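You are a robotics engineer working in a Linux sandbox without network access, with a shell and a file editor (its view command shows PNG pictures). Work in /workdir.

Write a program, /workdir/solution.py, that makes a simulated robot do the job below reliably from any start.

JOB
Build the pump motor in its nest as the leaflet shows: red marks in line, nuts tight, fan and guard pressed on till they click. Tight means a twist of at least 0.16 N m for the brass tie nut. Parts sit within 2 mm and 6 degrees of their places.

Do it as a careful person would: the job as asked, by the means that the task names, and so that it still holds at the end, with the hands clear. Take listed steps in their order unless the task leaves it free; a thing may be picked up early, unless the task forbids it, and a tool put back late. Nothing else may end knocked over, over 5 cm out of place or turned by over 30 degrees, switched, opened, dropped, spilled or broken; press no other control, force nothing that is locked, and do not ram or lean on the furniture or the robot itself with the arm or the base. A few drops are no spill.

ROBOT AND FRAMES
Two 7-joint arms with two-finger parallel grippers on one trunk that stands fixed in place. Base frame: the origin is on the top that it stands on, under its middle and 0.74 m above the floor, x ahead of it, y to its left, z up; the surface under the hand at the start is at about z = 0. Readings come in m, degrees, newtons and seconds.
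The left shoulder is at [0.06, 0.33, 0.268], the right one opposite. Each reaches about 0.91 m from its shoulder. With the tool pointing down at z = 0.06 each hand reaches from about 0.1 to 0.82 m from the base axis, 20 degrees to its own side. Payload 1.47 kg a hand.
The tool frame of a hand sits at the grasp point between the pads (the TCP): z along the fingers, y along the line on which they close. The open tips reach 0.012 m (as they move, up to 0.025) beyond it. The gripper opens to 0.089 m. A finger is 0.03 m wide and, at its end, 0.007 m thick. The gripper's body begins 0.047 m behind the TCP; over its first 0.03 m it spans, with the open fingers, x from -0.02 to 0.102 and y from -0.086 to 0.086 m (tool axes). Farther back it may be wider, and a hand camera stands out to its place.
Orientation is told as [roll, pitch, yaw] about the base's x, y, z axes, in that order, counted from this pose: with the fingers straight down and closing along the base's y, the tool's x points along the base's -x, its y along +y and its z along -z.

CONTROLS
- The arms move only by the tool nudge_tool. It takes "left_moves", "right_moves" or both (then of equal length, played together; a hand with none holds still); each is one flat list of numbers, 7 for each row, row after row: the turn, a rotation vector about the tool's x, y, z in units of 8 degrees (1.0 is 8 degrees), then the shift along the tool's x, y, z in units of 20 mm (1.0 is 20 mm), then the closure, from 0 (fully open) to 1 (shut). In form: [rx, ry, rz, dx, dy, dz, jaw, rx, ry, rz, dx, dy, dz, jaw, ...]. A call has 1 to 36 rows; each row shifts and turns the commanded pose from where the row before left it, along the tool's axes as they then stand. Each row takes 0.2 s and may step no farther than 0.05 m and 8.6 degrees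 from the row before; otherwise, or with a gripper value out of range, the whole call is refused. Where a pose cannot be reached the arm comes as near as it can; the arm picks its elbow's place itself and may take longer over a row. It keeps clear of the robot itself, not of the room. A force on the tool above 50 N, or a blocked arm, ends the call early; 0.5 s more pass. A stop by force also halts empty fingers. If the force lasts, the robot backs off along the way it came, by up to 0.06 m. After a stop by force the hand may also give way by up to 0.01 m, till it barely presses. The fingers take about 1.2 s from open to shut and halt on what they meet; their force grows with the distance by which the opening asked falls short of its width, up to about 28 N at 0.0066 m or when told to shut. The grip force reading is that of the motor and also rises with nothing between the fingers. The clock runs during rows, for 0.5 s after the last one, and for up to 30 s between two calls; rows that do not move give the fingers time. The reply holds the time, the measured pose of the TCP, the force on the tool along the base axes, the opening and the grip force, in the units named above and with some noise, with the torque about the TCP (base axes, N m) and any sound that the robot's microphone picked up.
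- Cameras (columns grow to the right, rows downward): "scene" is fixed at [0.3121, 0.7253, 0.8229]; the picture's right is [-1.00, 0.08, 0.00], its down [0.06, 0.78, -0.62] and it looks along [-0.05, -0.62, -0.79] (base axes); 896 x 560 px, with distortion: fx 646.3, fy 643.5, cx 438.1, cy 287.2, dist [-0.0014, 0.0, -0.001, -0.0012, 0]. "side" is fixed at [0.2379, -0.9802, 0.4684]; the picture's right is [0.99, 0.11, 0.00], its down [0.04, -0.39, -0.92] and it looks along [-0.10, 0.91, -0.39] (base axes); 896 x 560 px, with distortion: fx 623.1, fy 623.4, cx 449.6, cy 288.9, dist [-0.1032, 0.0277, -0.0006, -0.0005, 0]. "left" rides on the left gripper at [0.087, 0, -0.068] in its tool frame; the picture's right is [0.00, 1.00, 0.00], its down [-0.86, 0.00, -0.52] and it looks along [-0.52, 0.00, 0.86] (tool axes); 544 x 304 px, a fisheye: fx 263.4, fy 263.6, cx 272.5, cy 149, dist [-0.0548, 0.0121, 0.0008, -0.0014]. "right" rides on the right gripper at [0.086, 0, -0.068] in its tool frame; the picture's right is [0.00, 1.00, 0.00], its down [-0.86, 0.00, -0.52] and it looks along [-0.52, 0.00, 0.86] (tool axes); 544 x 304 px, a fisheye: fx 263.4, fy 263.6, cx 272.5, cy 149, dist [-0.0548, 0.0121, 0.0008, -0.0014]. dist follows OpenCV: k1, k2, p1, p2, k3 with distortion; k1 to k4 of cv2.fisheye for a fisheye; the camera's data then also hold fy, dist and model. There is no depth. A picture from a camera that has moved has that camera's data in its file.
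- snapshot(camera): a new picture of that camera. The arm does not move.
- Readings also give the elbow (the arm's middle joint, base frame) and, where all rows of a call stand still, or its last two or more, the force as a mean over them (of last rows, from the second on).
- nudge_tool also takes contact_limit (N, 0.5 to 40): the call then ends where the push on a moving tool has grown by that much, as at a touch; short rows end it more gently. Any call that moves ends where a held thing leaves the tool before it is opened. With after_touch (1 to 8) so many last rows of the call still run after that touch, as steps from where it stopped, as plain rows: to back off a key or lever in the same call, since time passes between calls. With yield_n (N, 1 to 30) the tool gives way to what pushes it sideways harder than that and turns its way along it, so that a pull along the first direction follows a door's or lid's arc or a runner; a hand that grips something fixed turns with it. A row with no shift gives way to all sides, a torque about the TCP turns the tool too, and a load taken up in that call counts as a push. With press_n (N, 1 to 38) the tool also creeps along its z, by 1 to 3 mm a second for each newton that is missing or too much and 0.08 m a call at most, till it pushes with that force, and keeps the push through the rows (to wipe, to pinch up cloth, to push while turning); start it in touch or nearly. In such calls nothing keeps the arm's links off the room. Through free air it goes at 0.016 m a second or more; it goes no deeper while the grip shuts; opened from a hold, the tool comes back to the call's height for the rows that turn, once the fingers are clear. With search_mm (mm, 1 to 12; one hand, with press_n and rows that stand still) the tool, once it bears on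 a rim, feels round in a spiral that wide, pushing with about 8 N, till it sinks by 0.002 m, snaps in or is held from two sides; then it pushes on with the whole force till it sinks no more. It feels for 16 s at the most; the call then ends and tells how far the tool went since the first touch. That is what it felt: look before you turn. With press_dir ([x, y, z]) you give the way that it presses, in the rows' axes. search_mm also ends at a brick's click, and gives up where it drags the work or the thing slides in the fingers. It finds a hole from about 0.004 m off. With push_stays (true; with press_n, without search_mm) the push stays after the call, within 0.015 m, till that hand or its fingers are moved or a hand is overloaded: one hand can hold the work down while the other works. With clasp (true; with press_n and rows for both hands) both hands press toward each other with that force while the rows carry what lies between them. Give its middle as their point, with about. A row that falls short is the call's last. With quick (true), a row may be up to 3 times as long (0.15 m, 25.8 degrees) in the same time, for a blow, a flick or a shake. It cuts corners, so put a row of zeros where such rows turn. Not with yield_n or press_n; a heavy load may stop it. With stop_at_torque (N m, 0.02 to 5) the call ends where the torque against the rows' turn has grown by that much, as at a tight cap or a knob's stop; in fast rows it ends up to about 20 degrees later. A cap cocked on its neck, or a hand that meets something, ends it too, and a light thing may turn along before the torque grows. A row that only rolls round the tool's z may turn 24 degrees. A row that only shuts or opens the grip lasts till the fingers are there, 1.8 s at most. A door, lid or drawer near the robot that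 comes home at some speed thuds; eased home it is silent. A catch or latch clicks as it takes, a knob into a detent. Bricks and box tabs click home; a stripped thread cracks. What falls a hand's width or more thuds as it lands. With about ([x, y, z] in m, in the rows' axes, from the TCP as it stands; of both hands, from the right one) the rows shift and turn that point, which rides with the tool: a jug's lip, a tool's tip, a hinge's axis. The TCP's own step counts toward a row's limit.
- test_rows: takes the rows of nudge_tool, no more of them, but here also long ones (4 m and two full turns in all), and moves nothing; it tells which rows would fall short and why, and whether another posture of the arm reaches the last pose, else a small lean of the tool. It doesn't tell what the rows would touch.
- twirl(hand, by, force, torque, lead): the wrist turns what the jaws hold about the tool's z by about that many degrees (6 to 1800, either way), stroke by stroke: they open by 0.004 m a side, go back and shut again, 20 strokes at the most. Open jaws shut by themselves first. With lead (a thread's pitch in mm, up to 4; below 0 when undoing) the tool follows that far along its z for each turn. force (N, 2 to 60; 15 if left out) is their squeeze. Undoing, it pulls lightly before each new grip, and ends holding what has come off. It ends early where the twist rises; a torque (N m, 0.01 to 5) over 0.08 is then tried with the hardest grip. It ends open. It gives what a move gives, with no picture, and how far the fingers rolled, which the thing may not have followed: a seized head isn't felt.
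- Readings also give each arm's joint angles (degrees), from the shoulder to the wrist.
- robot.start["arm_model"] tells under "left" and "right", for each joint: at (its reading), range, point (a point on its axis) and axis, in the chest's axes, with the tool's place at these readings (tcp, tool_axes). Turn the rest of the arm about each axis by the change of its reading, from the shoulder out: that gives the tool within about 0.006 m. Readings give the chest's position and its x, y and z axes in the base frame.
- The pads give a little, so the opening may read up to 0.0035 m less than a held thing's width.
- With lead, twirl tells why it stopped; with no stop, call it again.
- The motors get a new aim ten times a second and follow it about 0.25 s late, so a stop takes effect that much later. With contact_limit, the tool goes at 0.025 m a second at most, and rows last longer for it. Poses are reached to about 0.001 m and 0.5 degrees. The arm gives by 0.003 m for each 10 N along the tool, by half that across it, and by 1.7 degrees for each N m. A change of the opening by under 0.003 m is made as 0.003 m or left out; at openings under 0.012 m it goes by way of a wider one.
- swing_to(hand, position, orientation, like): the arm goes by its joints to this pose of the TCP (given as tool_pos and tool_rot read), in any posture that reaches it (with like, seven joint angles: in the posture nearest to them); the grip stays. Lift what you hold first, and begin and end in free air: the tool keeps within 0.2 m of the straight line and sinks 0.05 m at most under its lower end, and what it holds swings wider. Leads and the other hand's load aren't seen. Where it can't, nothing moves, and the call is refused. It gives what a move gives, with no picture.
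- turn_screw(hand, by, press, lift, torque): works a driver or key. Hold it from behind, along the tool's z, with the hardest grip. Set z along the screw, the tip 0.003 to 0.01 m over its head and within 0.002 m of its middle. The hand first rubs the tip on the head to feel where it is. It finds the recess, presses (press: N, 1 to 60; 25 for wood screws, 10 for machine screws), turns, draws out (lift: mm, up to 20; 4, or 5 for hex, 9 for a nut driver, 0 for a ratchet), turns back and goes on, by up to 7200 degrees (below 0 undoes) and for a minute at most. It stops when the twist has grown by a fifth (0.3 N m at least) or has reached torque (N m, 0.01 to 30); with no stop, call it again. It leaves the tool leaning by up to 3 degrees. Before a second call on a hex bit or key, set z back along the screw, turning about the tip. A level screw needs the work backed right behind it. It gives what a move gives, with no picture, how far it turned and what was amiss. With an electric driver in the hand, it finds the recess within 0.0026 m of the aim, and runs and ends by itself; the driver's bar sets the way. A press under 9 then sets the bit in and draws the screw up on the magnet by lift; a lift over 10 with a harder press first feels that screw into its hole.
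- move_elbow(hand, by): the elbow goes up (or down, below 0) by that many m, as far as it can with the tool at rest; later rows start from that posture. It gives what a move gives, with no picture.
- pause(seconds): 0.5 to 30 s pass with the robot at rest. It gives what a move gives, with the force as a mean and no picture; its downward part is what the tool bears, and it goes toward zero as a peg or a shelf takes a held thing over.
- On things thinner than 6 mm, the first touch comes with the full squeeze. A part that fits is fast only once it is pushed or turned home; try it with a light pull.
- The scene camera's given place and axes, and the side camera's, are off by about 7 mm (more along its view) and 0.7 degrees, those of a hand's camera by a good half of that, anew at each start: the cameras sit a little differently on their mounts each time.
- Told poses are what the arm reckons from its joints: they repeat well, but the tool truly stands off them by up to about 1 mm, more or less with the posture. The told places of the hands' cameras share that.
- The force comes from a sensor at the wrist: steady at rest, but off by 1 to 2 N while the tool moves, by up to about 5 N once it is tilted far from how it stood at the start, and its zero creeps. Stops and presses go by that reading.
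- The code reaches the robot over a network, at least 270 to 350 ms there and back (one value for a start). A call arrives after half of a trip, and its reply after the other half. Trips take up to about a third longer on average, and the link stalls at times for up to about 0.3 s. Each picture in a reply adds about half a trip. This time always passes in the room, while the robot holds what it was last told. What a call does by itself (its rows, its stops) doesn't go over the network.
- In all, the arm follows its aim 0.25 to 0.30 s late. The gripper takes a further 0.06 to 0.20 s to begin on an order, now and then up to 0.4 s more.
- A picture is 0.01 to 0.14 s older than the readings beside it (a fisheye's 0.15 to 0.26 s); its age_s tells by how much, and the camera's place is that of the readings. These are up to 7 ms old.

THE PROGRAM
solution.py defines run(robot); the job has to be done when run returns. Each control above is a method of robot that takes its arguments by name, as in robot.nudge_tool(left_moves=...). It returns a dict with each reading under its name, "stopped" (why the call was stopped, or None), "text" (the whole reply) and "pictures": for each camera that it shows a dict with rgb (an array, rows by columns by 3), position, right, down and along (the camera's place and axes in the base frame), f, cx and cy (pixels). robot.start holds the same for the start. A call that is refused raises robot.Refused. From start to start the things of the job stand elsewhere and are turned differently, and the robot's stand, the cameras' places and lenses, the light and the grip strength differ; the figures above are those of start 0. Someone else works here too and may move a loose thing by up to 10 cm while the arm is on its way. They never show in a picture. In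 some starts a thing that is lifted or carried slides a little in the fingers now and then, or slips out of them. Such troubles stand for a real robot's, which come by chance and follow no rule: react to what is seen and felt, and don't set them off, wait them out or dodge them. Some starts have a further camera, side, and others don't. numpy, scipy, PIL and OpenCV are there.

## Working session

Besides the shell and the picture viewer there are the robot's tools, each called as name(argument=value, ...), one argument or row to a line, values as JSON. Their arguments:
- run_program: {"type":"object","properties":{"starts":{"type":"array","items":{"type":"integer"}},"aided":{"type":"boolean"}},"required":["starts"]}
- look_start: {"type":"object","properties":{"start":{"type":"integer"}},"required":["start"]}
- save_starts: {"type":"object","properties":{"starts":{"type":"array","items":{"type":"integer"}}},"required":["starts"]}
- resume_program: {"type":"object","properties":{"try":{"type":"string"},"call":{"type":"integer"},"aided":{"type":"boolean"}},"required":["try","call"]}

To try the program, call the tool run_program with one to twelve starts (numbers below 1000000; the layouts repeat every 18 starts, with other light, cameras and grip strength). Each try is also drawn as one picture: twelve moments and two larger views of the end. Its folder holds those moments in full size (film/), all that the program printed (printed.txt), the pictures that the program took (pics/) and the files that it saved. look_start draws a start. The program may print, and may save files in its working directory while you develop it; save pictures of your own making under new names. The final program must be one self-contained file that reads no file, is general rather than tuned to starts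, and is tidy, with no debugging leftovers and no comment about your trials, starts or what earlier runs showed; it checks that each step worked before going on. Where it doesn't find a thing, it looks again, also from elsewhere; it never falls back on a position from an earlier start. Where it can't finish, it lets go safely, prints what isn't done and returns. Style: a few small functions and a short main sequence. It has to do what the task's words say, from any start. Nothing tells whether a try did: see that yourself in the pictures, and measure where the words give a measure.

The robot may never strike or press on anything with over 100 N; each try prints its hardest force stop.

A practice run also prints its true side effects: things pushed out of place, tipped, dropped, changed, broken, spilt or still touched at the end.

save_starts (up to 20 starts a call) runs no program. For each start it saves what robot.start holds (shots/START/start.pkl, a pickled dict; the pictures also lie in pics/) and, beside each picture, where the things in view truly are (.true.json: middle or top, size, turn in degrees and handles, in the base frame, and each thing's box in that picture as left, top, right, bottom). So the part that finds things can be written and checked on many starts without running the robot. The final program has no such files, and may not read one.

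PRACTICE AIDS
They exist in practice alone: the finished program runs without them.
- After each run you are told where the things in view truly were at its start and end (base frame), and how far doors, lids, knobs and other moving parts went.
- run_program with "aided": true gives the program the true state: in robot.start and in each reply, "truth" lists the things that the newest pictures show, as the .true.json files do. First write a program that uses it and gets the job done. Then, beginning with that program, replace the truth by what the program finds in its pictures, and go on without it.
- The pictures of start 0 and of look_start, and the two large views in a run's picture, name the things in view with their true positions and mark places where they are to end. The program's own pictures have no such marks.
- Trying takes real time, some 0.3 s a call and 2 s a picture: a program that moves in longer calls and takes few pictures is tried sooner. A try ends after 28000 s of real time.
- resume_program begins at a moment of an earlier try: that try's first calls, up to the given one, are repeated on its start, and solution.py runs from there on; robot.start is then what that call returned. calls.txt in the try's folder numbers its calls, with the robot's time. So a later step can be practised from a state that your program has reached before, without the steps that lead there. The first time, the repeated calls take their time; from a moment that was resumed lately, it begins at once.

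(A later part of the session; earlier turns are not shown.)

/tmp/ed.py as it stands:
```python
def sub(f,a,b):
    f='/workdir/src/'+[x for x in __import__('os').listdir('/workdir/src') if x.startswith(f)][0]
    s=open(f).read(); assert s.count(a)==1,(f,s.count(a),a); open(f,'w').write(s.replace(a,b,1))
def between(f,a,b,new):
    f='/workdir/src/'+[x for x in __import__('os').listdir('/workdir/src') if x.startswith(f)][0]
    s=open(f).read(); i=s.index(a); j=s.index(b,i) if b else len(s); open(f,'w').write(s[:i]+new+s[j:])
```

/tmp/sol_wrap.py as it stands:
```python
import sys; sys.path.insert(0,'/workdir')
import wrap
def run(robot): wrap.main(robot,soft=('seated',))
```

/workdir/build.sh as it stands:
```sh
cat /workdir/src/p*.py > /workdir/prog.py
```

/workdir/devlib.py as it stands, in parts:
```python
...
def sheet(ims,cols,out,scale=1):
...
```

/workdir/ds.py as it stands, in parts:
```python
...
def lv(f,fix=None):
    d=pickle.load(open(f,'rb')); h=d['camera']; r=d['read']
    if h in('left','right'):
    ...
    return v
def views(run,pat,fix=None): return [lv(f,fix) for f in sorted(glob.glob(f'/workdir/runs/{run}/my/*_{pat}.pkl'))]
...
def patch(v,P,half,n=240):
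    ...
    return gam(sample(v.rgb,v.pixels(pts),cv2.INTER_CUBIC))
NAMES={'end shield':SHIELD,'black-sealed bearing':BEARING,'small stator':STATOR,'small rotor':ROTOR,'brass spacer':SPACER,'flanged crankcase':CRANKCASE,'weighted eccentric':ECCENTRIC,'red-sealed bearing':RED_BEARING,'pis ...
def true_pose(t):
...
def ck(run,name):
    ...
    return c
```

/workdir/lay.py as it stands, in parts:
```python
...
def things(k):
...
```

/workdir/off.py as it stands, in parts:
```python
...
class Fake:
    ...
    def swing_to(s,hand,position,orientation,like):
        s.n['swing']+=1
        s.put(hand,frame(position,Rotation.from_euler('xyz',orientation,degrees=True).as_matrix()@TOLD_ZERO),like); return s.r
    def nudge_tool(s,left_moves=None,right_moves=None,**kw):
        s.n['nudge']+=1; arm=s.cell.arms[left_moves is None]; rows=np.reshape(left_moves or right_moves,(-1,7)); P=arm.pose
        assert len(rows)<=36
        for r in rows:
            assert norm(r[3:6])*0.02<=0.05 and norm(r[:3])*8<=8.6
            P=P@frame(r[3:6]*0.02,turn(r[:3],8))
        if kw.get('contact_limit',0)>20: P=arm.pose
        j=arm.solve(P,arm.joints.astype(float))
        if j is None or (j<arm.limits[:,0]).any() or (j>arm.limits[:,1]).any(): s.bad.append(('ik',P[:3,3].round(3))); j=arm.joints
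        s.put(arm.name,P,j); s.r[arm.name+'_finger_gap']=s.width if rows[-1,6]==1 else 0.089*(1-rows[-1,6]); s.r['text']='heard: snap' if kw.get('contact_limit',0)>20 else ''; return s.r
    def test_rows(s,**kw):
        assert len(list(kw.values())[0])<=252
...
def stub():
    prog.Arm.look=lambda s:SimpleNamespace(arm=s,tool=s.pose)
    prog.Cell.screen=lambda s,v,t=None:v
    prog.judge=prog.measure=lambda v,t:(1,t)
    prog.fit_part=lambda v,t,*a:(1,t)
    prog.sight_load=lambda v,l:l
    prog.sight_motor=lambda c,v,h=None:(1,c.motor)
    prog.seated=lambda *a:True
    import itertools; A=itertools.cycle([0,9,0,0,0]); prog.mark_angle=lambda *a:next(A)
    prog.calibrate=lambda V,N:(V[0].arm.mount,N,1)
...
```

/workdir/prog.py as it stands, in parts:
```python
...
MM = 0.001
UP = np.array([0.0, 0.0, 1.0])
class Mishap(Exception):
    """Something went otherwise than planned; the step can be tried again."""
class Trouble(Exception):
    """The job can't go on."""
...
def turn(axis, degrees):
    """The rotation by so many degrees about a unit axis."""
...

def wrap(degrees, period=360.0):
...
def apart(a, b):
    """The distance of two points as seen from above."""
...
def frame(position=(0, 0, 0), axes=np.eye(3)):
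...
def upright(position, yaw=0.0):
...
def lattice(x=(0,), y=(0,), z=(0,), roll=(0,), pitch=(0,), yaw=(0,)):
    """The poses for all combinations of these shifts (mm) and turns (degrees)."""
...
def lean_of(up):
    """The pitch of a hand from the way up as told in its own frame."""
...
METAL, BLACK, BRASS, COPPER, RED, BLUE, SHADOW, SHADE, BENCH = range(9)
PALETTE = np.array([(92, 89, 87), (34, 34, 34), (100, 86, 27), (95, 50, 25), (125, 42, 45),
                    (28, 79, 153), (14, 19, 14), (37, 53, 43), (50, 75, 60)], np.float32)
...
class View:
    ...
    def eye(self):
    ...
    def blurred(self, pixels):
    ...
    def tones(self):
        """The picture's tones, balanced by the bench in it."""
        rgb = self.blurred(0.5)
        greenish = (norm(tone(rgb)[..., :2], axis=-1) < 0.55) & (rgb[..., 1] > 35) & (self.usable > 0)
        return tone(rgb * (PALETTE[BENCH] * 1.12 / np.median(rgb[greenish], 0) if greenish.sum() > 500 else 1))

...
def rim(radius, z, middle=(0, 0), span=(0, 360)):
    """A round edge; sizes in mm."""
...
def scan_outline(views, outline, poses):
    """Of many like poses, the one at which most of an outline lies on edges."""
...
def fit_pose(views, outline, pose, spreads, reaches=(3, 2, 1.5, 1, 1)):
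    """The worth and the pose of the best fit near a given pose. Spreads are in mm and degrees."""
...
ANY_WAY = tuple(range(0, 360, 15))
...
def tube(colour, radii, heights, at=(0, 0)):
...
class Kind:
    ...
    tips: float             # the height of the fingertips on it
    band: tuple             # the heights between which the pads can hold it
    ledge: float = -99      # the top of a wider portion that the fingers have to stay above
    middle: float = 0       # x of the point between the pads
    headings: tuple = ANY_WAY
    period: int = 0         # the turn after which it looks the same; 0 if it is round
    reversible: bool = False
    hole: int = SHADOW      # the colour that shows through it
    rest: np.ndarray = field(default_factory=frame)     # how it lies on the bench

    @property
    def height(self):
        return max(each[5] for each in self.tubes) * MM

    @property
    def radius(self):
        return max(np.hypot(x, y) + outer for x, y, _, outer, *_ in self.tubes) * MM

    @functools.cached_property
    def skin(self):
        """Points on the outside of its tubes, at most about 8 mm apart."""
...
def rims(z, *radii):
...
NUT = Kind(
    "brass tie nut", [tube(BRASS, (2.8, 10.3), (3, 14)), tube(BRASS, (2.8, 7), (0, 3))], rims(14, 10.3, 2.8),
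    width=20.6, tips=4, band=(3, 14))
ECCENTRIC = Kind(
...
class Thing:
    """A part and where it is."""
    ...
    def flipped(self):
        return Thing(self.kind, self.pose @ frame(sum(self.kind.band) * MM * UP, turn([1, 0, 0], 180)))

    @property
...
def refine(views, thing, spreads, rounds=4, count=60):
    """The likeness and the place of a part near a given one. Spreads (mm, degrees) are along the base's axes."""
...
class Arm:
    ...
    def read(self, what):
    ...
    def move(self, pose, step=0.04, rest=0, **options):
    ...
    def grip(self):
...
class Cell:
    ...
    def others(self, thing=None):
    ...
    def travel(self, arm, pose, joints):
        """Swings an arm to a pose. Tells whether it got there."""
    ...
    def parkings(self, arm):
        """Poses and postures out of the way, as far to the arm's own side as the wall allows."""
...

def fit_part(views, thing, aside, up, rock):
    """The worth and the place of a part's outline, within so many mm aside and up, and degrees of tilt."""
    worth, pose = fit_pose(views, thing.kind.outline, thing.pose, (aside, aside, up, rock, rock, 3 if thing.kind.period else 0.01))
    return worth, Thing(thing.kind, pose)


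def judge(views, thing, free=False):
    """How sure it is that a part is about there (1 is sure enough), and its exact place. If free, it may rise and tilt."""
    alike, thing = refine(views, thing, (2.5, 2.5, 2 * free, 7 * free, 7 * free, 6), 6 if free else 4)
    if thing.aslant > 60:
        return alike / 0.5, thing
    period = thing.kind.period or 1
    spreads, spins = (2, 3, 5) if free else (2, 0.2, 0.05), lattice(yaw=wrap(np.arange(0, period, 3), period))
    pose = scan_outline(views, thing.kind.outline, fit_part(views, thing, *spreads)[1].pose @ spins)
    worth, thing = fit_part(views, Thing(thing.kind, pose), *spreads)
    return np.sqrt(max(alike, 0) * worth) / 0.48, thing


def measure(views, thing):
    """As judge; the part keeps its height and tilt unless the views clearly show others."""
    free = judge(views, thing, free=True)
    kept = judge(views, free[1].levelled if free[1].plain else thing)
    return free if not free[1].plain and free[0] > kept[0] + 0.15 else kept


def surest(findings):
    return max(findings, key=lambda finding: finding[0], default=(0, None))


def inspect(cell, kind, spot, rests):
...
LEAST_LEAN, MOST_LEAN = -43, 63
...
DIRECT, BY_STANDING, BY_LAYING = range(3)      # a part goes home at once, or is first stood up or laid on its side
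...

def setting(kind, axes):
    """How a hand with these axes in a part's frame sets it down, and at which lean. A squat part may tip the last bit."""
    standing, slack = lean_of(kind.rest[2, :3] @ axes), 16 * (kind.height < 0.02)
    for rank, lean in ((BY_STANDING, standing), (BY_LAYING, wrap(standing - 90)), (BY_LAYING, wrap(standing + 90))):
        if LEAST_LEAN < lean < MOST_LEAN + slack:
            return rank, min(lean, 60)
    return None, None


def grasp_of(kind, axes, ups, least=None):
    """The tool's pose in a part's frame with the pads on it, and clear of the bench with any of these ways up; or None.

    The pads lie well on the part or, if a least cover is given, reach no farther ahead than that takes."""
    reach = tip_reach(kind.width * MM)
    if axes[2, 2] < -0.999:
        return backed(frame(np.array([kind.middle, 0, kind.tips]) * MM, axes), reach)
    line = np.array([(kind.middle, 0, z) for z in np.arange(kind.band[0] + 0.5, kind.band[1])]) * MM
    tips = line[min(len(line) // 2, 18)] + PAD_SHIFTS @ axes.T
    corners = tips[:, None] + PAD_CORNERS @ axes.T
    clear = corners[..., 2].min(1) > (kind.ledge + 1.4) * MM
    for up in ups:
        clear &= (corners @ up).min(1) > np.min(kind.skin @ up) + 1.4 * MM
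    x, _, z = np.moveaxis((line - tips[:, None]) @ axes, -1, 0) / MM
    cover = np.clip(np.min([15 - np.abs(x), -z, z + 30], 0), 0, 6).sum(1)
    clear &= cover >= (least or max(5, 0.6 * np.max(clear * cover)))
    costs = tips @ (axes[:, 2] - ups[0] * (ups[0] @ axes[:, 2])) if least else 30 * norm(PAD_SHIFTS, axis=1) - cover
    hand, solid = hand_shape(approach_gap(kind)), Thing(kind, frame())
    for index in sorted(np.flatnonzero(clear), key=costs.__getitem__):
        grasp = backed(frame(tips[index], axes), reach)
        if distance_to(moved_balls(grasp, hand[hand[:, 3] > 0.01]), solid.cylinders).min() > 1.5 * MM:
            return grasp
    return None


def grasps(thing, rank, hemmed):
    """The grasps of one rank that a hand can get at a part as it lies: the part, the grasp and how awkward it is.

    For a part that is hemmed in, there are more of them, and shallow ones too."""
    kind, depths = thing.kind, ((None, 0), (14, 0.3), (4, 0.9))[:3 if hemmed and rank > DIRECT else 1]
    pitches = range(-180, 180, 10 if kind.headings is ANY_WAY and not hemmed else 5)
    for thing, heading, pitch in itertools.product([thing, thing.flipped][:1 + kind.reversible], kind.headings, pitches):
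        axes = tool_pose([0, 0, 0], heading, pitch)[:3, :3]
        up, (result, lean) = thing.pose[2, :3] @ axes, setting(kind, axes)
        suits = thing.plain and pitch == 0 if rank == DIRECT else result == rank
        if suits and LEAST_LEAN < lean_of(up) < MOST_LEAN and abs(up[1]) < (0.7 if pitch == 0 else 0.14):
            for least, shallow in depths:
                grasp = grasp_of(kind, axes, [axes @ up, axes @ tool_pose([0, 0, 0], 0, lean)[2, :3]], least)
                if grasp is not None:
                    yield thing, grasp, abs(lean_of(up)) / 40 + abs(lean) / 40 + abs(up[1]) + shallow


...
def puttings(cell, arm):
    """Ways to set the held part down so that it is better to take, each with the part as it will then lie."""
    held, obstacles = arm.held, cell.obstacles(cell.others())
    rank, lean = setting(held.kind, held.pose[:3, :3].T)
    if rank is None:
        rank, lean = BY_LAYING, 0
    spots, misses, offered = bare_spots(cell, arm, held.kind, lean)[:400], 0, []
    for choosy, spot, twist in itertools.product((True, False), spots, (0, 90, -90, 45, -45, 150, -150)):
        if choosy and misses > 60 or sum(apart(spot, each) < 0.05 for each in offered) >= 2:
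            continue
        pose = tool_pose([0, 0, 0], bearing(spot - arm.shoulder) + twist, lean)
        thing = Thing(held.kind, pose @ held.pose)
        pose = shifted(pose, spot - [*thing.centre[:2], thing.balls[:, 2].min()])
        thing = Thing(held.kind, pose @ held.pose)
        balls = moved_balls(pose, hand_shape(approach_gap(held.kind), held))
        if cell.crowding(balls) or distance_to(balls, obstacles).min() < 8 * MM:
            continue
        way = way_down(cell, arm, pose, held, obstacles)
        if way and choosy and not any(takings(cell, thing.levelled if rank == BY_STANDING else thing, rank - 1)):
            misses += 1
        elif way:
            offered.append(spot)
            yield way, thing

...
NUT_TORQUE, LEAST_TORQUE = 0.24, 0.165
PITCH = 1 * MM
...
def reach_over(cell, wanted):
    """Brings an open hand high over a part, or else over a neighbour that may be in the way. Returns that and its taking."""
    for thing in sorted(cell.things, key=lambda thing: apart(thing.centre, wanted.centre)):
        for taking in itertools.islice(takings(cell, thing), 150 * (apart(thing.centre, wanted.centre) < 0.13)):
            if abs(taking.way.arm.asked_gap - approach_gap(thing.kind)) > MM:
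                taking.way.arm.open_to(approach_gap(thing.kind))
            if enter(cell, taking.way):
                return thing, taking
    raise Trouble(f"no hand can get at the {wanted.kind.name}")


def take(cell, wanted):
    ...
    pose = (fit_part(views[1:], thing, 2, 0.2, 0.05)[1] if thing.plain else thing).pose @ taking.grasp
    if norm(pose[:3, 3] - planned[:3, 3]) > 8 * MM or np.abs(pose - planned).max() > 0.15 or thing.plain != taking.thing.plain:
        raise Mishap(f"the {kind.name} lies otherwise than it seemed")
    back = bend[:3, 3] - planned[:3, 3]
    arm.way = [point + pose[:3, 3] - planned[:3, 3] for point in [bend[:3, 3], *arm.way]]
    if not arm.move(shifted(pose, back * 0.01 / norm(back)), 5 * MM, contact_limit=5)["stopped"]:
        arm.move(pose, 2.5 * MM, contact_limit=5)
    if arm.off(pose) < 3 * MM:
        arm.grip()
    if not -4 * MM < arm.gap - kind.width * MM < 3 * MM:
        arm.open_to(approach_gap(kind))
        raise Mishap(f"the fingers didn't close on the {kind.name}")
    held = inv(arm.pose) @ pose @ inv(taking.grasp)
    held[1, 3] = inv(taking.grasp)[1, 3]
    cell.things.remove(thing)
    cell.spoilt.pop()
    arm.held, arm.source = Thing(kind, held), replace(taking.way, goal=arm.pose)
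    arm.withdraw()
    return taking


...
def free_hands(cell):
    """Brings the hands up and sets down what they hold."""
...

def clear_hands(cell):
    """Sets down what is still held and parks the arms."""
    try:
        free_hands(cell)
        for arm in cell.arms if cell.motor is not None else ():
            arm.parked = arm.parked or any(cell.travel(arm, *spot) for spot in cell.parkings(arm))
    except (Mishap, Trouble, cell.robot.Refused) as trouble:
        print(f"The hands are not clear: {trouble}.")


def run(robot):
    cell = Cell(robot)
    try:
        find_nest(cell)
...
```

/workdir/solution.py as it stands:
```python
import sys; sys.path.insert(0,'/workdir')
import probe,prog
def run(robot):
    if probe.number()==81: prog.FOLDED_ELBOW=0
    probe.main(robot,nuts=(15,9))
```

```bash
cd /workdir && cat > t1.py <<'E'
from ds import *
run='023_start87'; fx={a.name+'_mount':a.mount for a in ck(run,'fnut').arms}
ims=[]
for n in (83,95,98,106,109,120,143,194):
    v=lv(glob.glob(f'runs/{run}/my/{n:04d}_*.pkl')[0],fx)
    t=min([t for t in v.truth if t['name']=='brass tie nut'],key=lambda t:apart(t['centre'],v.tool[:3,3]))
    im=patch(v,t['centre'],0.03,300); cv2.putText(im,f"{n} t{t['tilt']}",(4,14),0,0.5,(255,255,0),1); ims.append(im)
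sheet(ims,4,'v/a.png')
E
python t1.py
```

```text
(no output)
```

View /workdir/v/a.png

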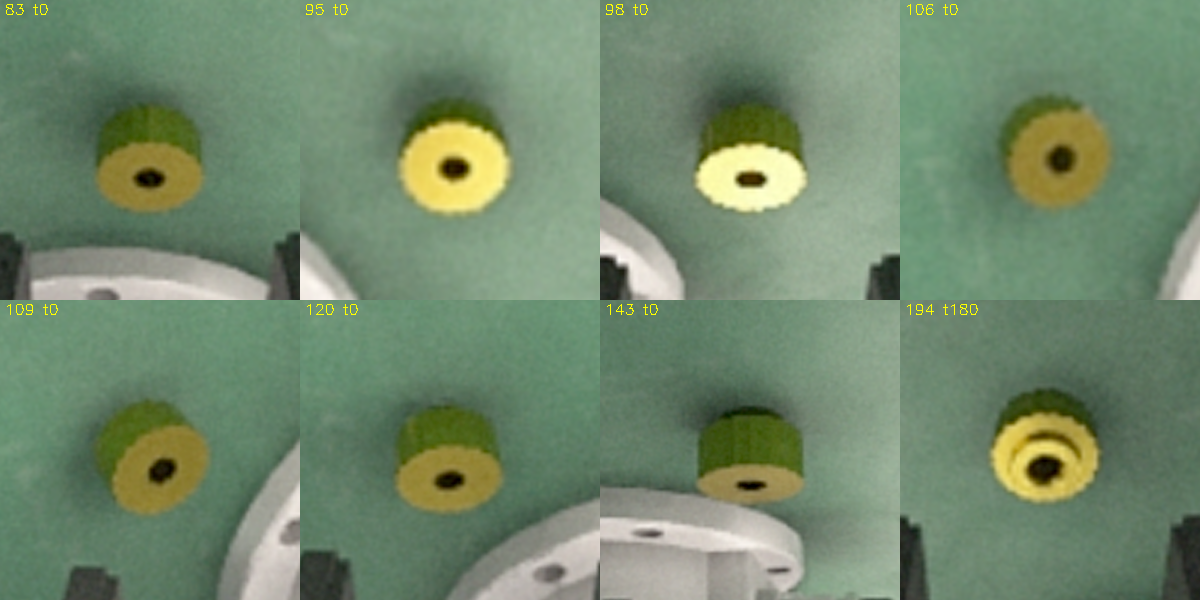

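```bash
cd /workdir && cat runs/017*/log.txt runs/019*/log.txt runs/023*/log.txt | grep "^CONFIRM" | awk '{k=$3; n[k]++; s[k]+=$2; if($2<1.0) l[k]++; if($2<0.75) ll[k]++; if(!(k in m)||$2<m[k]) m[k]=$2} END{for(k in n) printf "%s n=%d mean=%.2f <1:%d <.75:%d min=%.2f\n",k,n[k],s[k]/n[k],l[k],ll[k],m[k]}'; cat runs/017*/log.txt runs/019*/log.txt runs/023*/log.txt | grep "^PRINT" | sort | uniq -c | sort -rn | head -30
```

```text
rotor n=44 mean=1.45 <1:0 <.75:0 min=1.01
guard n=18 mean=0.88 <1:14 <.75:2 min=0.61
rod n=35 mean=1.20 <1:1 <.75:1 min=0.34
fan n=12 mean=1.48 <1:0 <.75:0 min=1.37
colla n=18 mean=1.52 <1:0 <.75:0 min=1.34
nut n=118 mean=1.49 <1:22 <.75:21 min=0.00
red n=44 mean=1.58 <1:0 <.75:0 min=1.03
stato n=52 mean=1.11 <1:5 <.75:1 min=0.53
shiel n=56 mean=1.29 <1:0 <.75:0 min=1.15
eccen n=32 mean=1.44 <1:0 <.75:0 min=1.20
crank n=40 mean=1.38 <1:0 <.75:0 min=1.19
space n=77 mean=1.33 <1:18 <.75:18 min=0.00
black n=85 mean=1.65 <1:4 <.75:3 min=0.01
     17 PRINT Trying again: the brass spacer is not where it was.
     16 PRINT Trying again: the brass tie nut is not where it was.
     14 PRINT Trying again: the fingers can't get round the brass tie nut.
     11 PRINT Trying again: the red-sealed bearing stuck 3 mm short of its seat.
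      6 PRINT built
      6 PRINT Trying again: the fingers didn't close on the piston rod.
      6 PRINT Trying again: the brass tie nut lies otherwise than it seemed.
      5 PRINT Trying again: the fingers didn't close on the black-sealed bearing.
      4 PRINT done
      3 PRINT Trying again: the red-sealed bearing stuck 4 mm short of its seat.
      3 PRINT Trying again: the piston rod slid in the fingers.
      3 PRINT Trying again: the brass tie nut slipped out of the fingers.
      3 PRINT Trying again: the black-sealed bearing is not where it was.
      3 PRINT The hands are not clear: there is no bare spot for the end shield.
      3 PRINT STOPPED there is no bare spot for the end shield 0
      2 PRINT Trying again: the stator slid in the fingers.
      2 PRINT Trying again: the black-sealed bearing slipped out of the fingers.
      2 PRINT STOPPED no hand can get at the brass tie nut 7
      2 PRINT STOPPED no hand can get at the brass tie nut 6
      1 PRINT Trying again: the stator is not where it was.
      1 PRINT Trying again: the right hand was held up on its way down.
      1 PRINT Trying again: the piston rod slipped out of the fingers.
      1 PRINT Trying again: the piston rod is not where it was.
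      1 PRINT Trying again: the left hand can't bring the crankcase over the motor.
      1 PRINT Trying again: the guard lies otherwise than it seemed.
      1 PRINT Trying again: the fingers didn't close on the stator.
      1 PRINT Trying again: the fingers didn't close on the brass tie nut.
      1 PRINT Trying again: the fingers didn't close on the brass spacer.
      1 PRINT Trying again: the crankcase slipped out of the fingers.
      1 PRINT Trying again: the brass tie nut stuck 7 mm short of its seat.
```

```bash
cd /workdir && cp -r src src_old5 && cat > t1.py <<'E'
from ds import *
V=[]
for run,c,ns in (('023_start81','s1',(330,336,339,349,353)),('023_start87','fnut',(191,194))):
    fx={a.name+'_mount':a.mount for a in ck(run,c).arms}
    for n in ns:
        v=lv(glob.glob(f'runs/{run}/my/{n:04d}_*.pkl')[0],fx)
        t=min([t for t in v.truth if t['name']=='brass tie nut'],key=lambda t:apart(t['centre'],v.tool[:3,3]))
        V.append((v,frame(np.array(t['centre'])+0.007*UP,turn([1,0,0],180))))
for h in (3,3.5,4,4.5):
  for rb in (5.8,6.2,6.6,7):
    print(h,rb,[round(np.mean([fit_pose([v],np.concatenate([rim(10.3,h),rims(0,rb,rh)]),P,(2,2,.3,.05,.05,.01))[0] for v,P in V]),2) for rh in (2.8,3.1,3.4,3.7)])
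E
python t1.py
```

```text
3 5.8 [np.float64(0.6), np.float64(0.63), np.float64(0.63), np.float64(0.61)]
3 6.2 [np.float64(0.63), np.float64(0.66), np.float64(0.67), np.float64(0.66)]
3 6.6 [np.float64(0.57), np.float64(0.62), np.float64(0.66), np.float64(0.66)]
3 7 [np.float64(0.56), np.float64(0.6), np.float64(0.62), np.float64(0.61)]
3.5 5.8 [np.float64(0.55), np.float64(0.59), np.float64(0.61), np.float64(0.6)]
3.5 6.2 [np.float64(0.6), np.float64(0.65), np.float64(0.67), np.float64(0.69)]
3.5 6.6 [np.float64(0.6), np.float64(0.65), np.float64(0.7), np.float64(0.71)]
3.5 7 [np.float64(0.59), np.float64(0.63), np.float64(0.67), np.float64(0.67)]
4 5.8 [np.float64(0.5), np.float64(0.54), np.float64(0.59), np.float64(0.59)]
4 6.2 [np.float64(0.55), np.float64(0.6), np.float64(0.66), np.float64(0.66)]
4 6.6 [np.float64(0.61), np.float64(0.66), np.float64(0.71), np.float64(0.72)]
4 7 [np.float64(0.6), np.float64(0.66), np.float64(0.69), np.float64(0.7)]
4.5 5.8 [np.float64(0.48), np.float64(0.49), np.float64(0.54), np.float64(0.55)]
4.5 6.2 [np.float64(0.51), np.float64(0.57), np.float64(0.63), np.float64(0.64)]
4.5 6.6 [np.float64(0.58), np.float64(0.63), np.float64(0.67), np.float64(0.69)]
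4.5 7 [np.float64(0.59), np.float64(0.63), np.float64(0.67), np.float64(0.68)]
```

```bash
cd /workdir && cat > e.py <<'E'
from ed import *
sub('p3_','''    rest: np.ndarray = field(default_factory=frame)     # how it lies on the bench
''','''    rest: np.ndarray = field(default_factory=frame)     # how it lies on the bench
    underside: np.ndarray = None                        # its edges from below, if it looks much the same from there
''')
sub('p3_','''    width=20.6, tips=4, band=(3, 14))''','''    width=20.6, tips=4, band=(3, 14), underside=np.concatenate([rim(10.3, 4), rims(0, 6.7, 3.6)]))''')
sub('p3_','''        return Thing(self.kind, self.pose @ frame(sum(self.kind.band) * MM * UP, turn([1, 0, 0], 180)))
''','''        return Thing(self.kind, self.pose @ frame((self.kind.skin[:, 2].min() + self.kind.height) * UP, turn([1, 0, 0], 180)))

    @property
    def outline(self):
        """Its edges as seen from above, or None if it lies on its side."""
        return self.kind.outline if self.aslant < 60 else self.kind.underside if self.aslant > 150 else None
''')
between('p6_','def fit_part','def surest','''def fit_part(views, thing, aside, up, rock):
    """The worth and the place of a part's outline, within so many mm aside and up, and degrees of tilt."""
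    outline = thing.kind.outline if thing.outline is None else thing.outline
    worth, pose = fit_pose(views, outline, thing.pose, (aside, aside, up, rock, rock, 3 if thing.kind.period else 0.01))
    return worth, Thing(thing.kind, pose)


def judge(views, thing, free=False):
    """How sure it is that a part is about there (1 is sure enough), and its exact place. If free, it may rise and tilt."""
    alike, thing = refine(views, thing, (2.5, 2.5, 2 * free, 7 * free, 7 * free, 6), 6 if free else 4)
    if thing.outline is None:
        return alike / 0.5, thing
    period = thing.kind.period or 1
    spreads, spins = (2, 3, 5) if free else (2, 0.2, 0.05), lattice(yaw=wrap(np.arange(0, period, 3), period))
    pose = scan_outline(views, thing.outline, fit_part(views, thing, *spreads)[1].pose @ spins)
    worth, thing = fit_part(views, Thing(thing.kind, pose), *spreads)
    return np.sqrt(max(alike, 0) * worth) / 0.48, thing


def measure(views, thing):
    """As judge; the part keeps its height and tilt, and the way up, unless the views clearly show others."""
    if thing.kind.underside is not None:
        thing = surest(judge(views, each) for each in (thing, thing.flipped))[1]
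    free = judge(views, thing, free=True)
    kept = judge(views, free[1].levelled if free[1].plain else thing)
    return free if not free[1].plain and free[0] > max(kept[0] + 0.15, 0.9) else kept


''')
E
cat ed.py; python e.py && sh build.sh && cat > t1.py <<'E'
from ds import *
import random
out=[]
runs=[f.split('/')[1] for f in glob.glob('runs/019*/log.txt')+glob.glob('runs/023*/log.txt')+glob.glob('runs/017*/log.txt')]
for run in runs:
    cks=glob.glob(f'runs/{run}/my/ck_*.pkl')
    if not cks: continue
    try: fx={a.name+'_mount':a.mount for a in ck(run,cks[0].split('ck_')[1][:-4]).arms}
    except Exception as e: print(run,e); continue
    for v in views(run,'takenut',fx)[:8]+views(run,'takenut',fx)[-2:]*(run[:3]=='023'):
        T=[t for t in v.truth if t['name']=='brass tie nut']
        if not T: continue
        t=min(T,key=lambda t:apart(t['centre'],v.tool[:3,3]))
        if apart(t['centre'],v.tool[:3,3])>0.1: continue
        th=Thing(NUT,upright([*t['centre'][:2],0]))
        out.append((t['tilt'],round(v.eye[2],2),round(judge([v],th)[0],2),round(judge([v],th.flipped)[0],2),v.file[-38:]))
out.sort(key=lambda o:o[2]-o[3])
print(len(out))
for o in out[:22]: print(*o)
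E
python t1.py
```

```text
def sub(f,a,b):
    f='/workdir/src/'+[x for x in __import__('os').listdir('/workdir/src') if x.startswith(f)][0]
    s=open(f).read(); assert s.count(a)==1,(f,s.count(a),a); open(f,'w').write(s.replace(a,b,1))
def between(f,a,b,new):
    f='/workdir/src/'+[x for x in __import__('os').listdir('/workdir/src') if x.startswith(f)][0]
    s=open(f).read(); i=s.index(a); j=s.index(b,i) if b else len(s); open(f,'w').write(s[:i]+new+s[j:])
96
180 0.14 1.44 1.7 r/runs/023_start81/my/0339_takenut.pkl
180 0.14 1.44 1.7 r/runs/023_start81/my/0339_takenut.pkl
180 0.14 1.5 1.69 r/runs/023_start87/my/0194_takenut.pkl
180 0.23 1.72 1.72 r/runs/023_start87/my/0191_takenut.pkl
180 0.24 1.71 1.7 r/runs/023_start81/my/0336_takenut.pkl
180 0.24 1.71 1.7 r/runs/023_start81/my/0336_takenut.pkl
0 0.1 0.63 0.46 r/runs/023_start87/my/0098_takenut.pkl
0 0.14 1.85 1.42 r/runs/019_start72/my/0479_takenut.pkl
0 0.1 1.63 1.18 r/runs/019_start85/my/0193_takenut.pkl
0 0.13 1.82 1.34 r/runs/019_start87/my/0485_takenut.pkl
0 0.12 1.77 1.29 r/runs/023_start87/my/0109_takenut.pkl
0 0.17 1.77 1.28 r/runs/019_start87/my/0464_takenut.pkl
0 0.13 1.86 1.37 r/runs/019_start72/my/0465_takenut.pkl
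0 0.14 1.86 1.36 r/runs/019_start72/my/0506_takenut.pkl
0 0.2 1.82 1.3 r/runs/023_start87/my/0117_takenut.pkl
0 0.23 1.9 1.37 r/runs/019_start75/my/0417_takenut.pkl
0 0.23 1.89 1.36 r/runs/023_start75/my/0122_takenut.pkl
0 0.23 1.89 1.36 r/runs/023_start75/my/0122_takenut.pkl
0 0.13 1.85 1.32 r/runs/019_start72/my/0493_takenut.pkl
0 0.24 1.91 1.38 r/runs/023_start81/my/0295_takenut.pkl
0 0.2 1.78 1.25 r/runs/017_start60/my/0429_takenut.pkl
0 0.19 1.84 1.3 r/runs/019_start79/my/0492_takenut.pkl
```

```bash
cd /workdir && cat > e.py <<'E'
from ed import *
sub('p3_','''[tube(BRASS, (2.8, 10.3), (3, 14)), tube(BRASS, (2.8, 7), (0, 3))]''','''[tube(BRASS, (2.8, 10.3), (4, 14)), tube(BRASS, (3.6, 6.7), (0, 4))]''')
sub('p3_','band=(3, 14), underside','band=(4, 14), underside')
E
python e.py && sh build.sh && python t1.py | head -14; OMP_NUM_THREADS=1 timeout 550 python tfall.py
```

```text
96
180 0.14 1.43 1.69 r/runs/023_start81/my/0339_takenut.pkl
180 0.14 1.43 1.69 r/runs/023_start81/my/0339_takenut.pkl
180 0.14 1.51 1.7 r/runs/023_start87/my/0194_takenut.pkl
0 0.1 0.61 0.74 r/runs/023_start87/my/0098_takenut.pkl
180 0.23 1.72 1.71 r/runs/023_start87/my/0191_takenut.pkl
180 0.24 1.71 1.69 r/runs/023_start81/my/0336_takenut.pkl
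180 0.24 1.71 1.69 r/runs/023_start81/my/0336_takenut.pkl
0 0.14 1.86 1.4 r/runs/019_start72/my/0479_takenut.pkl
0 0.1 1.63 1.16 r/runs/019_start85/my/0193_takenut.pkl
0 0.17 1.77 1.29 r/runs/019_start87/my/0464_takenut.pkl
0 0.13 1.82 1.34 r/runs/019_start87/my/0485_takenut.pkl
0 0.13 1.84 1.35 r/runs/019_start72/my/0465_takenut.pkl
0 0.13 1.81 1.32 r/runs/019_start72/my/0493_takenut.pkl
9 SHIELD 2 tilt90 4s  TROUBLE no hand can get at the end shield
17 SHIELD 3 tilt90 8s shi:l*1/-30 shi:r 
9 SHIELD 4 tilt180 31s shi:r*2/-30 shi:r*2/0 shi:r*2/-0 shi:r*2/0 shi:r*2/0 shi:r*2/0 shi:r*2/0 shi:r*2/0 shi:r*2/0 shi:r*2/0 shi:r*2/0 shi:r*2/0 shi:r*2/0 shi:r*2/0 TROUBLE the end shield can't be ha
17 BEARING 1 tilt90 8s bea:r*1/-20 bea:l bea:r*1/-20 bea:l bea:r 
9 STATOR 1 tilt90 8s sta:l*1/-30 sta:r 
17 ROTOR 1 tilt90 9s rot:r*2/0 rot:r*1/-40 rot:l 
9 ROTOR 2 tilt180 9s rot:l*2/60 rot:l*1/-40 rot:l 
17 SPACER 1 tilt90 71s spa:r*2/0 spa:r*2/0 spa:r*2/0 spa:r*2/0 spa:r*2/0 spa:r*2/0 spa:r*2/0 spa:r*2/0 spa:r*2/0 spa:r*2/0 TROUBLE TIMEOUT in assemble>persist>free_hands>set_aside>puttings>takings>gra
9 CRANKCASE 4 tilt90 4s  TROUBLE no hand can get at the crankcase
17 CRANKCASE 5 tilt90 8s cra:r*2/-15s40 cra:r*1/55 cra:r 
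9 CRANKCASE 6 tilt90 4s  TROUBLE no hand can get at the crankcase
17 CRANKCASE 7 tilt90 8s cra:r*2/-15s40 cra:r*1/55 cra:r 
9 CRANKCASE 8 tilt180 9s cra:l*2/-30 cra:r*1/-35 cra:l 
17 NUT 1 tilt90 8s nut:r*1/-20 nut:l nut:l*1/-20 nut:r 
9 NUT 2 tilt180 6s  TROUBLE no hand can get at the brass tie nut
17 ECCENTRIC 4 tilt90 8s ecc:r*1/-20 ecc:l 
9 ECCENTRIC 5 tilt90 8s ecc:l*1/-20 ecc:r 
17 ECCENTRIC 6 tilt90 64s ecc:r*2/0 ecc:r*2/0 ecc:r*2/0 ecc:r*2/0 ecc:r*2/0 ecc:r*2/0 ecc:r*2/0 ecc:r*2/0 ecc:r*2/0 ecc:r*2/0 ecc:r*2/0 ecc:r*2/0 ecc:r*2/0 ecc:r*2/0 TROUBLE the eccentric can't be han
9 ECCENTRIC 7 tilt90 9s ecc:l*1/-20 ecc:r 
17 ECCENTRIC 8 tilt180 8s  TROUBLE no hand can get at the eccentric
9 RED_BEARING 1 tilt90 8s bea:l*1/-20 bea:r*1/-20b31s40 bea:r bea:l*1/-10 bea:l bea:r 
17 ROD 4 tilt90 9s rod:r*1/-40 rod:l 
9 ROD 5 tilt90 8s  TROUBLE no hand can get at the piston rod
17 ROD 6 tilt90 10s rod:r*1/-40 rod:r 
9 ROD 7 tilt90 8s  TROUBLE no hand can get at the piston rod
17 COLLAR 1 tilt90 9s col:r*1/-20 col:l 
9 FAN 1 tilt90 9s fan:r*1/-20 fan:l 
17 GUARD 1 tilt90 9s gua:l*1/-30 gua:r 
9 GUARD 2 tilt180 5s  TROUBLE no hand can get at the guard
```

```bash
cd /workdir && cat > e.py <<'E'
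from ed import *
sub('p1_','''        rgb = self.blurred(0.5)
        greenish''','''        rgb = self.blurred(0.5)
        rgb[(rgb[..., 1] > 235) & (rgb[..., 2] < 195)] = 2 * PALETTE[BRASS]     # glaring brass looks pale
        greenish''')
between('p7_','def setting','def grasp_of','''def setting(kind, axes):
    """How a hand with these axes in a part's frame sets it down, at which lean, and how far a squat part tips by itself."""
    standing, slack = lean_of(kind.rest[2, :3] @ axes), 23 * (kind.height < 0.02)
    for rank, lean in ((BY_STANDING, standing), (BY_LAYING, wrap(standing - 90)), (BY_LAYING, wrap(standing + 90))):
        if LEAST_LEAN < lean < MOST_LEAN + slack:
            return rank, min(lean, 60), max(lean - 60, 0)
    return None, 0, 0


''')
sub('p7_','''    pitches = range(-180, 180, 10 if kind.headings is ANY_WAY and not hemmed else 5)
''','''    pitches = range(-180, 180, 10 if kind.headings is ANY_WAY and thing.plain and not hemmed else 5)
''')
sub('p7_','up, (result, lean) = ','up, (result, lean, tip) = ')
sub('p7_','abs(lean) / 40 + abs(up[1]) + shallow','abs(lean) / 40 + tip / 15 + abs(up[1]) + shallow')
sub('p7_','''    rank, lean = setting(held.kind, held.pose[:3, :3].T)
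    if rank is None:
        rank, lean = BY_LAYING, 0
''','''    rank, lean, _ = setting(held.kind, held.pose[:3, :3].T)
    rank = rank or BY_LAYING
''')
sub('p6_','''        thing = surest(judge(views, each) for each in (thing, thing.flipped))[1]
''','''        flipped = judge(views, thing.flipped)
        thing = flipped[1] if flipped[0] > max(judge(views, thing)[0], 1) else thing
''')
E
python e.py && sh build.sh && python t1.py | head -10; sed -i 's/^for name in .*/for name in (sys.argv[1:] or "SHIELD BEARING STATOR ROTOR SPACER CRANKCASE NUT ECCENTRIC RED_BEARING ROD COLLAR FAN GUARD".split()):/' tfall.py;  OMP_NUM_THREADS=1 timeout 550 python tfall.py SPACER NUT NUT SPACER BEARING COLLAR FAN
```

```text
96
180 0.14 1.43 1.69 r/runs/023_start81/my/0339_takenut.pkl
180 0.14 1.43 1.69 r/runs/023_start81/my/0339_takenut.pkl
180 0.14 1.51 1.7 r/runs/023_start87/my/0194_takenut.pkl
180 0.23 1.72 1.71 r/runs/023_start87/my/0191_takenut.pkl
180 0.24 1.71 1.69 r/runs/023_start81/my/0336_takenut.pkl
180 0.24 1.71 1.69 r/runs/023_start81/my/0336_takenut.pkl
0 0.14 1.86 1.4 r/runs/019_start72/my/0479_takenut.pkl
0 0.1 1.63 1.16 r/runs/019_start85/my/0193_takenut.pkl
0 0.17 1.77 1.29 r/runs/019_start87/my/0464_takenut.pkl
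9 SPACER 1 tilt90 13s spa:l*1/-15 spa:r 
17 NUT 1 tilt90 9s nut:r*1/-20 nut:l nut:l*1/-20 nut:r 
9 NUT 2 tilt180 11s nut:r*2/-15 nut:r*1/-20 nut:l nut:r*2/-15 nut:r*1/-20 nut:l 
17 NUT 1 tilt90 9s nut:r*1/-20 nut:l nut:l*1/-20 nut:r 
9 NUT 2 tilt180 11s nut:r*2/-15 nut:r*1/-20 nut:l nut:r*2/-15 nut:r*1/-20 nut:l 
17 SPACER 1 tilt90 10s spa:r*1/-15 spa:l 
9 BEARING 1 tilt90 7s bea:r*1/-20s40 bea:l bea:l*1/-20 bea:r bea:r 
17 COLLAR 1 tilt90 9s col:r*1/-20 col:l 
9 FAN 1 tilt90 9s fan:r*1/-35 fan:l 
```

```bash
cd /workdir && cat > e.py <<'E'
from ed import *
sub('p8_','''    raise Trouble(f"no hand can get at the {wanted.kind.name}")
''','''    cell.things.remove(wanted)
    cell.lost.append(wanted)
    raise Mishap(f"no hand can get at the {wanted.kind.name}")
''')
sub('p8_','''        arm.grip()
        if arm.move(start @ upright([0, 0, (count + 1) * PITCH / 3], 60), stop_at_torque=LEAST_TORQUE + 0.01)["stopped"]:
            return True
    return False
''','''        arm.grip()
        if arm.gap < NUT.width * MM - 0.004:
            return False
        reply = arm.move(start @ upright([0, 0, (count + 1) * PITCH / 3], 60), stop_at_torque=LEAST_TORQUE + 0.01)
        if reply["stopped"]:
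            return "the torque grew" in reply["text"]
    return False
''')
between('p8_','def clear_hands','def run','''def clear_hands(cell):
    """Sets down what is still held and parks the arms."""
    for _ in range(2):
        try:
            free_hands(cell)
            for arm in cell.arms if cell.motor is not None else ():
                arm.parked = arm.parked or any(cell.travel(arm, *spot) for spot in cell.parkings(arm))
            return
        except (Mishap, Trouble, cell.robot.Refused) as trouble:
            print(f"The hands are not clear: {trouble}.")


''')
E
python e.py && sh build.sh && cp /tmp/sol_wrap.py solution.py && sed -i 's/^VERIFY=.*/VERIFY=(141,)/' wrap.py && OMP_NUM_THREADS=1 python off.py 2>&1 | cut -c1-250; cat smoke.py | head -40
```

```text
0 10s {'swing': 141, 'nudge': 305} || bad14 | shi:l bea:l sta:l rot:l spa:l*1/-20s40 spa:l cra:r nut:l nut:l*1/-25b21s120 nut:l bea:rs40 ecc:r bea:rs40 rod:rs80 col:r fan:r gua:l*1/-10s40 gua:l
1 10s {'swing': 108, 'nudge': 276} |X| bad3 | shi:r bea:r sta:r rot:r*1/-15s40 rot:r spa:rs40 cra:rs40 nut:r nut:r bea:r ecc:r bea:r rod:r col:r fan:l gua:l
2 10s {'swing': 121, 'nudge': 302} || bad8 bea:l*1/-20s40 cra:l | shi:l bea:l sta:l rot:l*1/0 rot:l spa:l cra:l nut:l nut:l bea:l ecc:l bea:l rod:l col:r fan:l gua:l
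3 12s {'swing': 131, 'nudge': 318} X|| bad15 | shi:l bea:l sta:l rot:l spa:l cra:r nut:l nut:l*1/-20s40 nut:l bea:l ecc:l*1/-20s40 ecc:l bea:l*1/-10s40 bea:l rod:l*1/10b9s40 rod:r col:l fan:l gua:l
4 12s {'swing': 177, 'nudge': 313} || bad10 ecc:l*1/1 | shi:l bea:l sta:rs40 rot:l spa:l*1/-15s40 spa:l cra:r nut:r nut:r bea:l ecc:l bea:l rod:r col:r*1/-20s40 col:r fan:l gua:l*1/-10 gua:l
5 10s {'swing': 116, 'nudge': 786} || bad8 bea:l*1/-10 | shi:l bea:l sta:l rot:l spa:l cra:l nut:l nut:ls40 TROUBLE the brass tie nut can't be handled
6 8s {'swing': 139, 'nudge': 302} || bad3 | shi:r bea:r sta:r rot:r spa:l cra:l*1/-5b4s40 cra:l nut:r nut:r bea:r ecc:r*1/-10s40 ecc:r bea:l*1/20b31s40 bea:l rod:r col:ls40 fan:l gua:l
7 12s {'swing': 149, 'nudge': 299} || bad10 ecc:r*1/-41 | shi:l bea:l sta:l rot:r*1/-5b4 rot:r spa:l cra:r nut:ls40 nut:r bea:r ecc:r bea:r rod:r col:r*1/-20b17s40 col:r fan:l gua:l
8 8s {'swing': 129, 'nudge': 290} || bad5 | shi:r*1/-5s40 shi:r bea:r sta:r rot:l spa:l cra:r nut:r nut:r*1/-15s40 nut:r bea:r ecc:r bea:l rod:r col:rs40 fan:rs40 gua:l
9 8s {'swing': 133, 'nudge': 286} |X| bad0 | shi:r bea:r*1/-20b31s40 bea:r sta:l rot:l spa:l cra:l nut:r nut:r bea:l*1/-10 bea:l ecc:l bea:l rod:r col:r fan:rs40 gua:r
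10 15s {'swing': 137, 'nudge': 299} || bad5 | shi:r bea:r sta:l rot:l spa:r*1/-15 spa:r cra:r nut:r nut:r bea:l*1/20b31s40 bea:l ecc:r bea:rs80 rod:r col:r fan:r*1/-20b17s40 fan:r gua:r
11 9s {'swing': 137, 'nudge': 819} X|XX| bad558 | shi:l*1/-5 shi:l bea:r sta:l rot:l spa:l*1/-20 spa:l cra:l nut:l nut:l*1/-20s40 nut:l TROUBLE the brass tie nut can't be handled
12 9s {'swing': 123, 'nudge': 287} |X| bad11 | shi:l bea:l sta:l*1/-15s40 sta:l rot:l spa:l cra:r*1/-5s40 cra:r nut:rs80 nut:r bea:r ecc:r bea:r rod:r col:r fan:r gua:r
13 13s {'swing': 145, 'nudge': 305} || bad7 nut:r*1/-20b17s40 | shi:l bea:l sta:l rot:l spa:l*1/-20s40 spa:l cra:l nut:l nut:l bea:l ecc:l bea:l*1/-40b32s120 bea:l rod:r col:l fan:l gua:l
14 10s {'swing': 147, 'nudge': 312} X|X| bad16 | shi:l*1/-10s40 shi:l bea:l*1/-35b29 bea:l sta:l*1/-10 sta:l rot:l spa:l cra:l nut:rs40 nut:r bea:l ecc:l bea:l rod:rs40 col:r fan:rs40 gua:l
15 16s {'swing': 142, 'nudge': 361} XX|X| bad56 ecc:r*1/-20s40 | shi:r bea:r sta:r rot:r spa:r cra:r nut:r nut:r*1/-15s40 nut:r bea:r*1/-10s40 bea:r ecc:r bea:r rod:rs40 col:r*1/-10s40 col:r fan:rs120 gua:l*1/-15b13s40 gua:l
16 22s {'swing': 168, 'nudge': 327} || bad10 ecc:l*1/0 | shi:r bea:r sta:r*1/10b24s40 sta:r rot:r*1/10 rot:r spa:l*1/20b48s40 spa:l cra:r nut:r nut:r bea:r ecc:r bea:r rod:r col:r fan:r*1/-10s40 fan:r gua:ls80
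17 8s {'swing': 140, 'nudge': 311} || bad0 | shi:r*1/-10b24 shi:r bea:r sta:r rot:r spa:r cra:l*1/-5s40 cra:l nut:l*1/-10b9s40 nut:l nut:l bea:r*1/20b31s40 bea:r ecc:r bea:r rod:r col:r fan:l gua:l
"""runs solution.py on a kinematic fake with a fixed picture, to catch crashes: python smoke.py START"""
import sys,os,runpy,signal; sys.path.insert(0,'/workdir')
import off,prog,pickle,numpy as np
k=int(sys.argv[1]); d=f'/tmp/smoke/x_start{k}'; os.makedirs(d,exist_ok=True); os.chdir(d)
f=off.Fake(k%18); f.cell=prog.Cell(f)
class R:
    Refused=off.Fake.Refused; start=f.start; n=0
    def __getattr__(s,name):
        def call(**kw):
            R.n+=1
            if R.n>int(sys.argv[2]): raise SystemExit('smoke ok')
            if name=='snapshot': return dict(f.r,pictures=f.start['pictures'])
            f.cell.reading=f.r; return getattr(f,name)(**kw)
        return call
prog.calibrate=lambda V,N:(V[0].arm.mount,N,1)
if len(sys.argv)>3:
    off.stub(); T=[prog.Thing(off.NAMES[t["name"]],off.true6(t)) for t in off.things(k%18) if t["name"] in off.NAMES]
    def loc(c,kind,s=()):
        t=min((t for t in T if t.kind is kind),key=lambda t:-min([prog.apart(t.centre,x.centre) for x in c.things]+[1])); c.things.append(t); return t
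    prog.locate=loc; ro=prog.reach_over
    def r2(c,t):
        r=ro(c,t); f.width=r[0].kind.width*1e-3; return r
    prog.reach_over=r2; prog.Cell.screen=lambda s,v,t=None:(s.covered.fill(0),v)[1]
runpy.run_path('/workdir/solution.py')['run'](R())
```

```bash
cd /workdir && python - <<'E'
s=open('off.py').read()
s=s.replace("else ''; return s.r\n    def test_rows","else 'the torque grew'*('stop_at_torque' in kw); s.r['stopped']='x' if 'stop_at_torque' in kw else None; return s.r\n    def test_rows")
s=s.replace("s.n['swing']+=1\n","s.n['swing']+=1; s.r['stopped']=None\n")
open('off.py','w').write(s)
E
sed -i 's/^VERIFY=.*/VERIFY=(141,137,131)/' wrap.py; OMP_NUM_THREADS=1 python off.py 5 11 2>&1 | cut -c1-250; python smoke.py 129 1000 stub | tail -3; tail -2 /tmp/smoke/x_start129/log.txt | cut -c1-150
```

```text
5 9s {'swing': 134, 'nudge': 287} || bad8 bea:l*1/-10 | shi:l bea:l sta:l rot:l spa:l cra:l nut:l nut:ls40 bea:l ecc:ls40 bea:l rod:l col:l fan:l gua:l
11 10s {'swing': 151, 'nudge': 356} X|XX| bad32 | shi:l*1/-5 shi:l bea:r sta:l rot:l spa:l*1/-20 spa:l cra:l nut:l nut:l*1/-20s40 nut:l bea:l ecc:l*1/-10 ecc:l bea:l rod:l col:l fan:l gua:l*1/-10 gua:l
AttributeError: 'types.SimpleNamespace' object has no attribute 'hide'

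Traceback (most recent call last):
  File "/workdir/smoke.py", line 24, in <module>
    runpy.run_path('/workdir/solution.py')['run'](R())
    ~~~~~~~~~~~~~~~~~~~~~~~~~~~~~~~~~~~~~~~~~~~~~^^^^^
  File "/workdir/solution.py", line 3, in run
    def run(robot): wrap.main(robot,soft=('seated',))
                    ~~~~~~~~~^^^^^^^^^^^^^^^^^^^^^^^^
  File "/workdir/wrap.py", line 81, in main
    if name=='new': prog.find_nest(cell); prog.take_stock(cell,prog.calibrate_cameras(cell))
                                          ~~~~~~~~~~~~~~~^^^^^^^^^^^^^^^^^^^^^^^^^^^^^^^^^^^
  File "/workdir/wrap.py", line 30, in g
    r=f(*a,**k)
  File "/workdir/prog.py", line 1902, in take_stock
    view.hide(thing.cylinders, 5 * MM)
    ^^^^^^^^^
AttributeError: 'types.SimpleNamespace' object has no attribute 'hide'
```

```bash
cd /workdir && sed -i 's/SimpleNamespace(arm=s,tool=s.pose)/SimpleNamespace(arm=s,tool=s.pose,hide=lambda *a:0)/' off.py && python smoke.py 129 1000 stub 2>&1 | tail -3; tail -2 /tmp/smoke/x_start129/log.txt | cut -c1-150; grep CAP dev.py | head -2
```

```text
built
507 0.0 swing l  p[316.2 517.1 321.5] r[0.00011442035843478758 0.00017440449010866662 -169.5000692057616] F[0.0 0.0 0.0] g30.0 q[-36 -32 0 131 0 81 -2
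508 0.0 swing l  p[23.5 748.5 380.0] r[0.0 0.0 -85.0] F[0.0 0.0 0.0] g30.0 q[-95 -10 0 103 0 87 0] 
CAP=2900
            if r.get('clock',0)>CAP: s.say('CAPPED'); raise SystemExit
```

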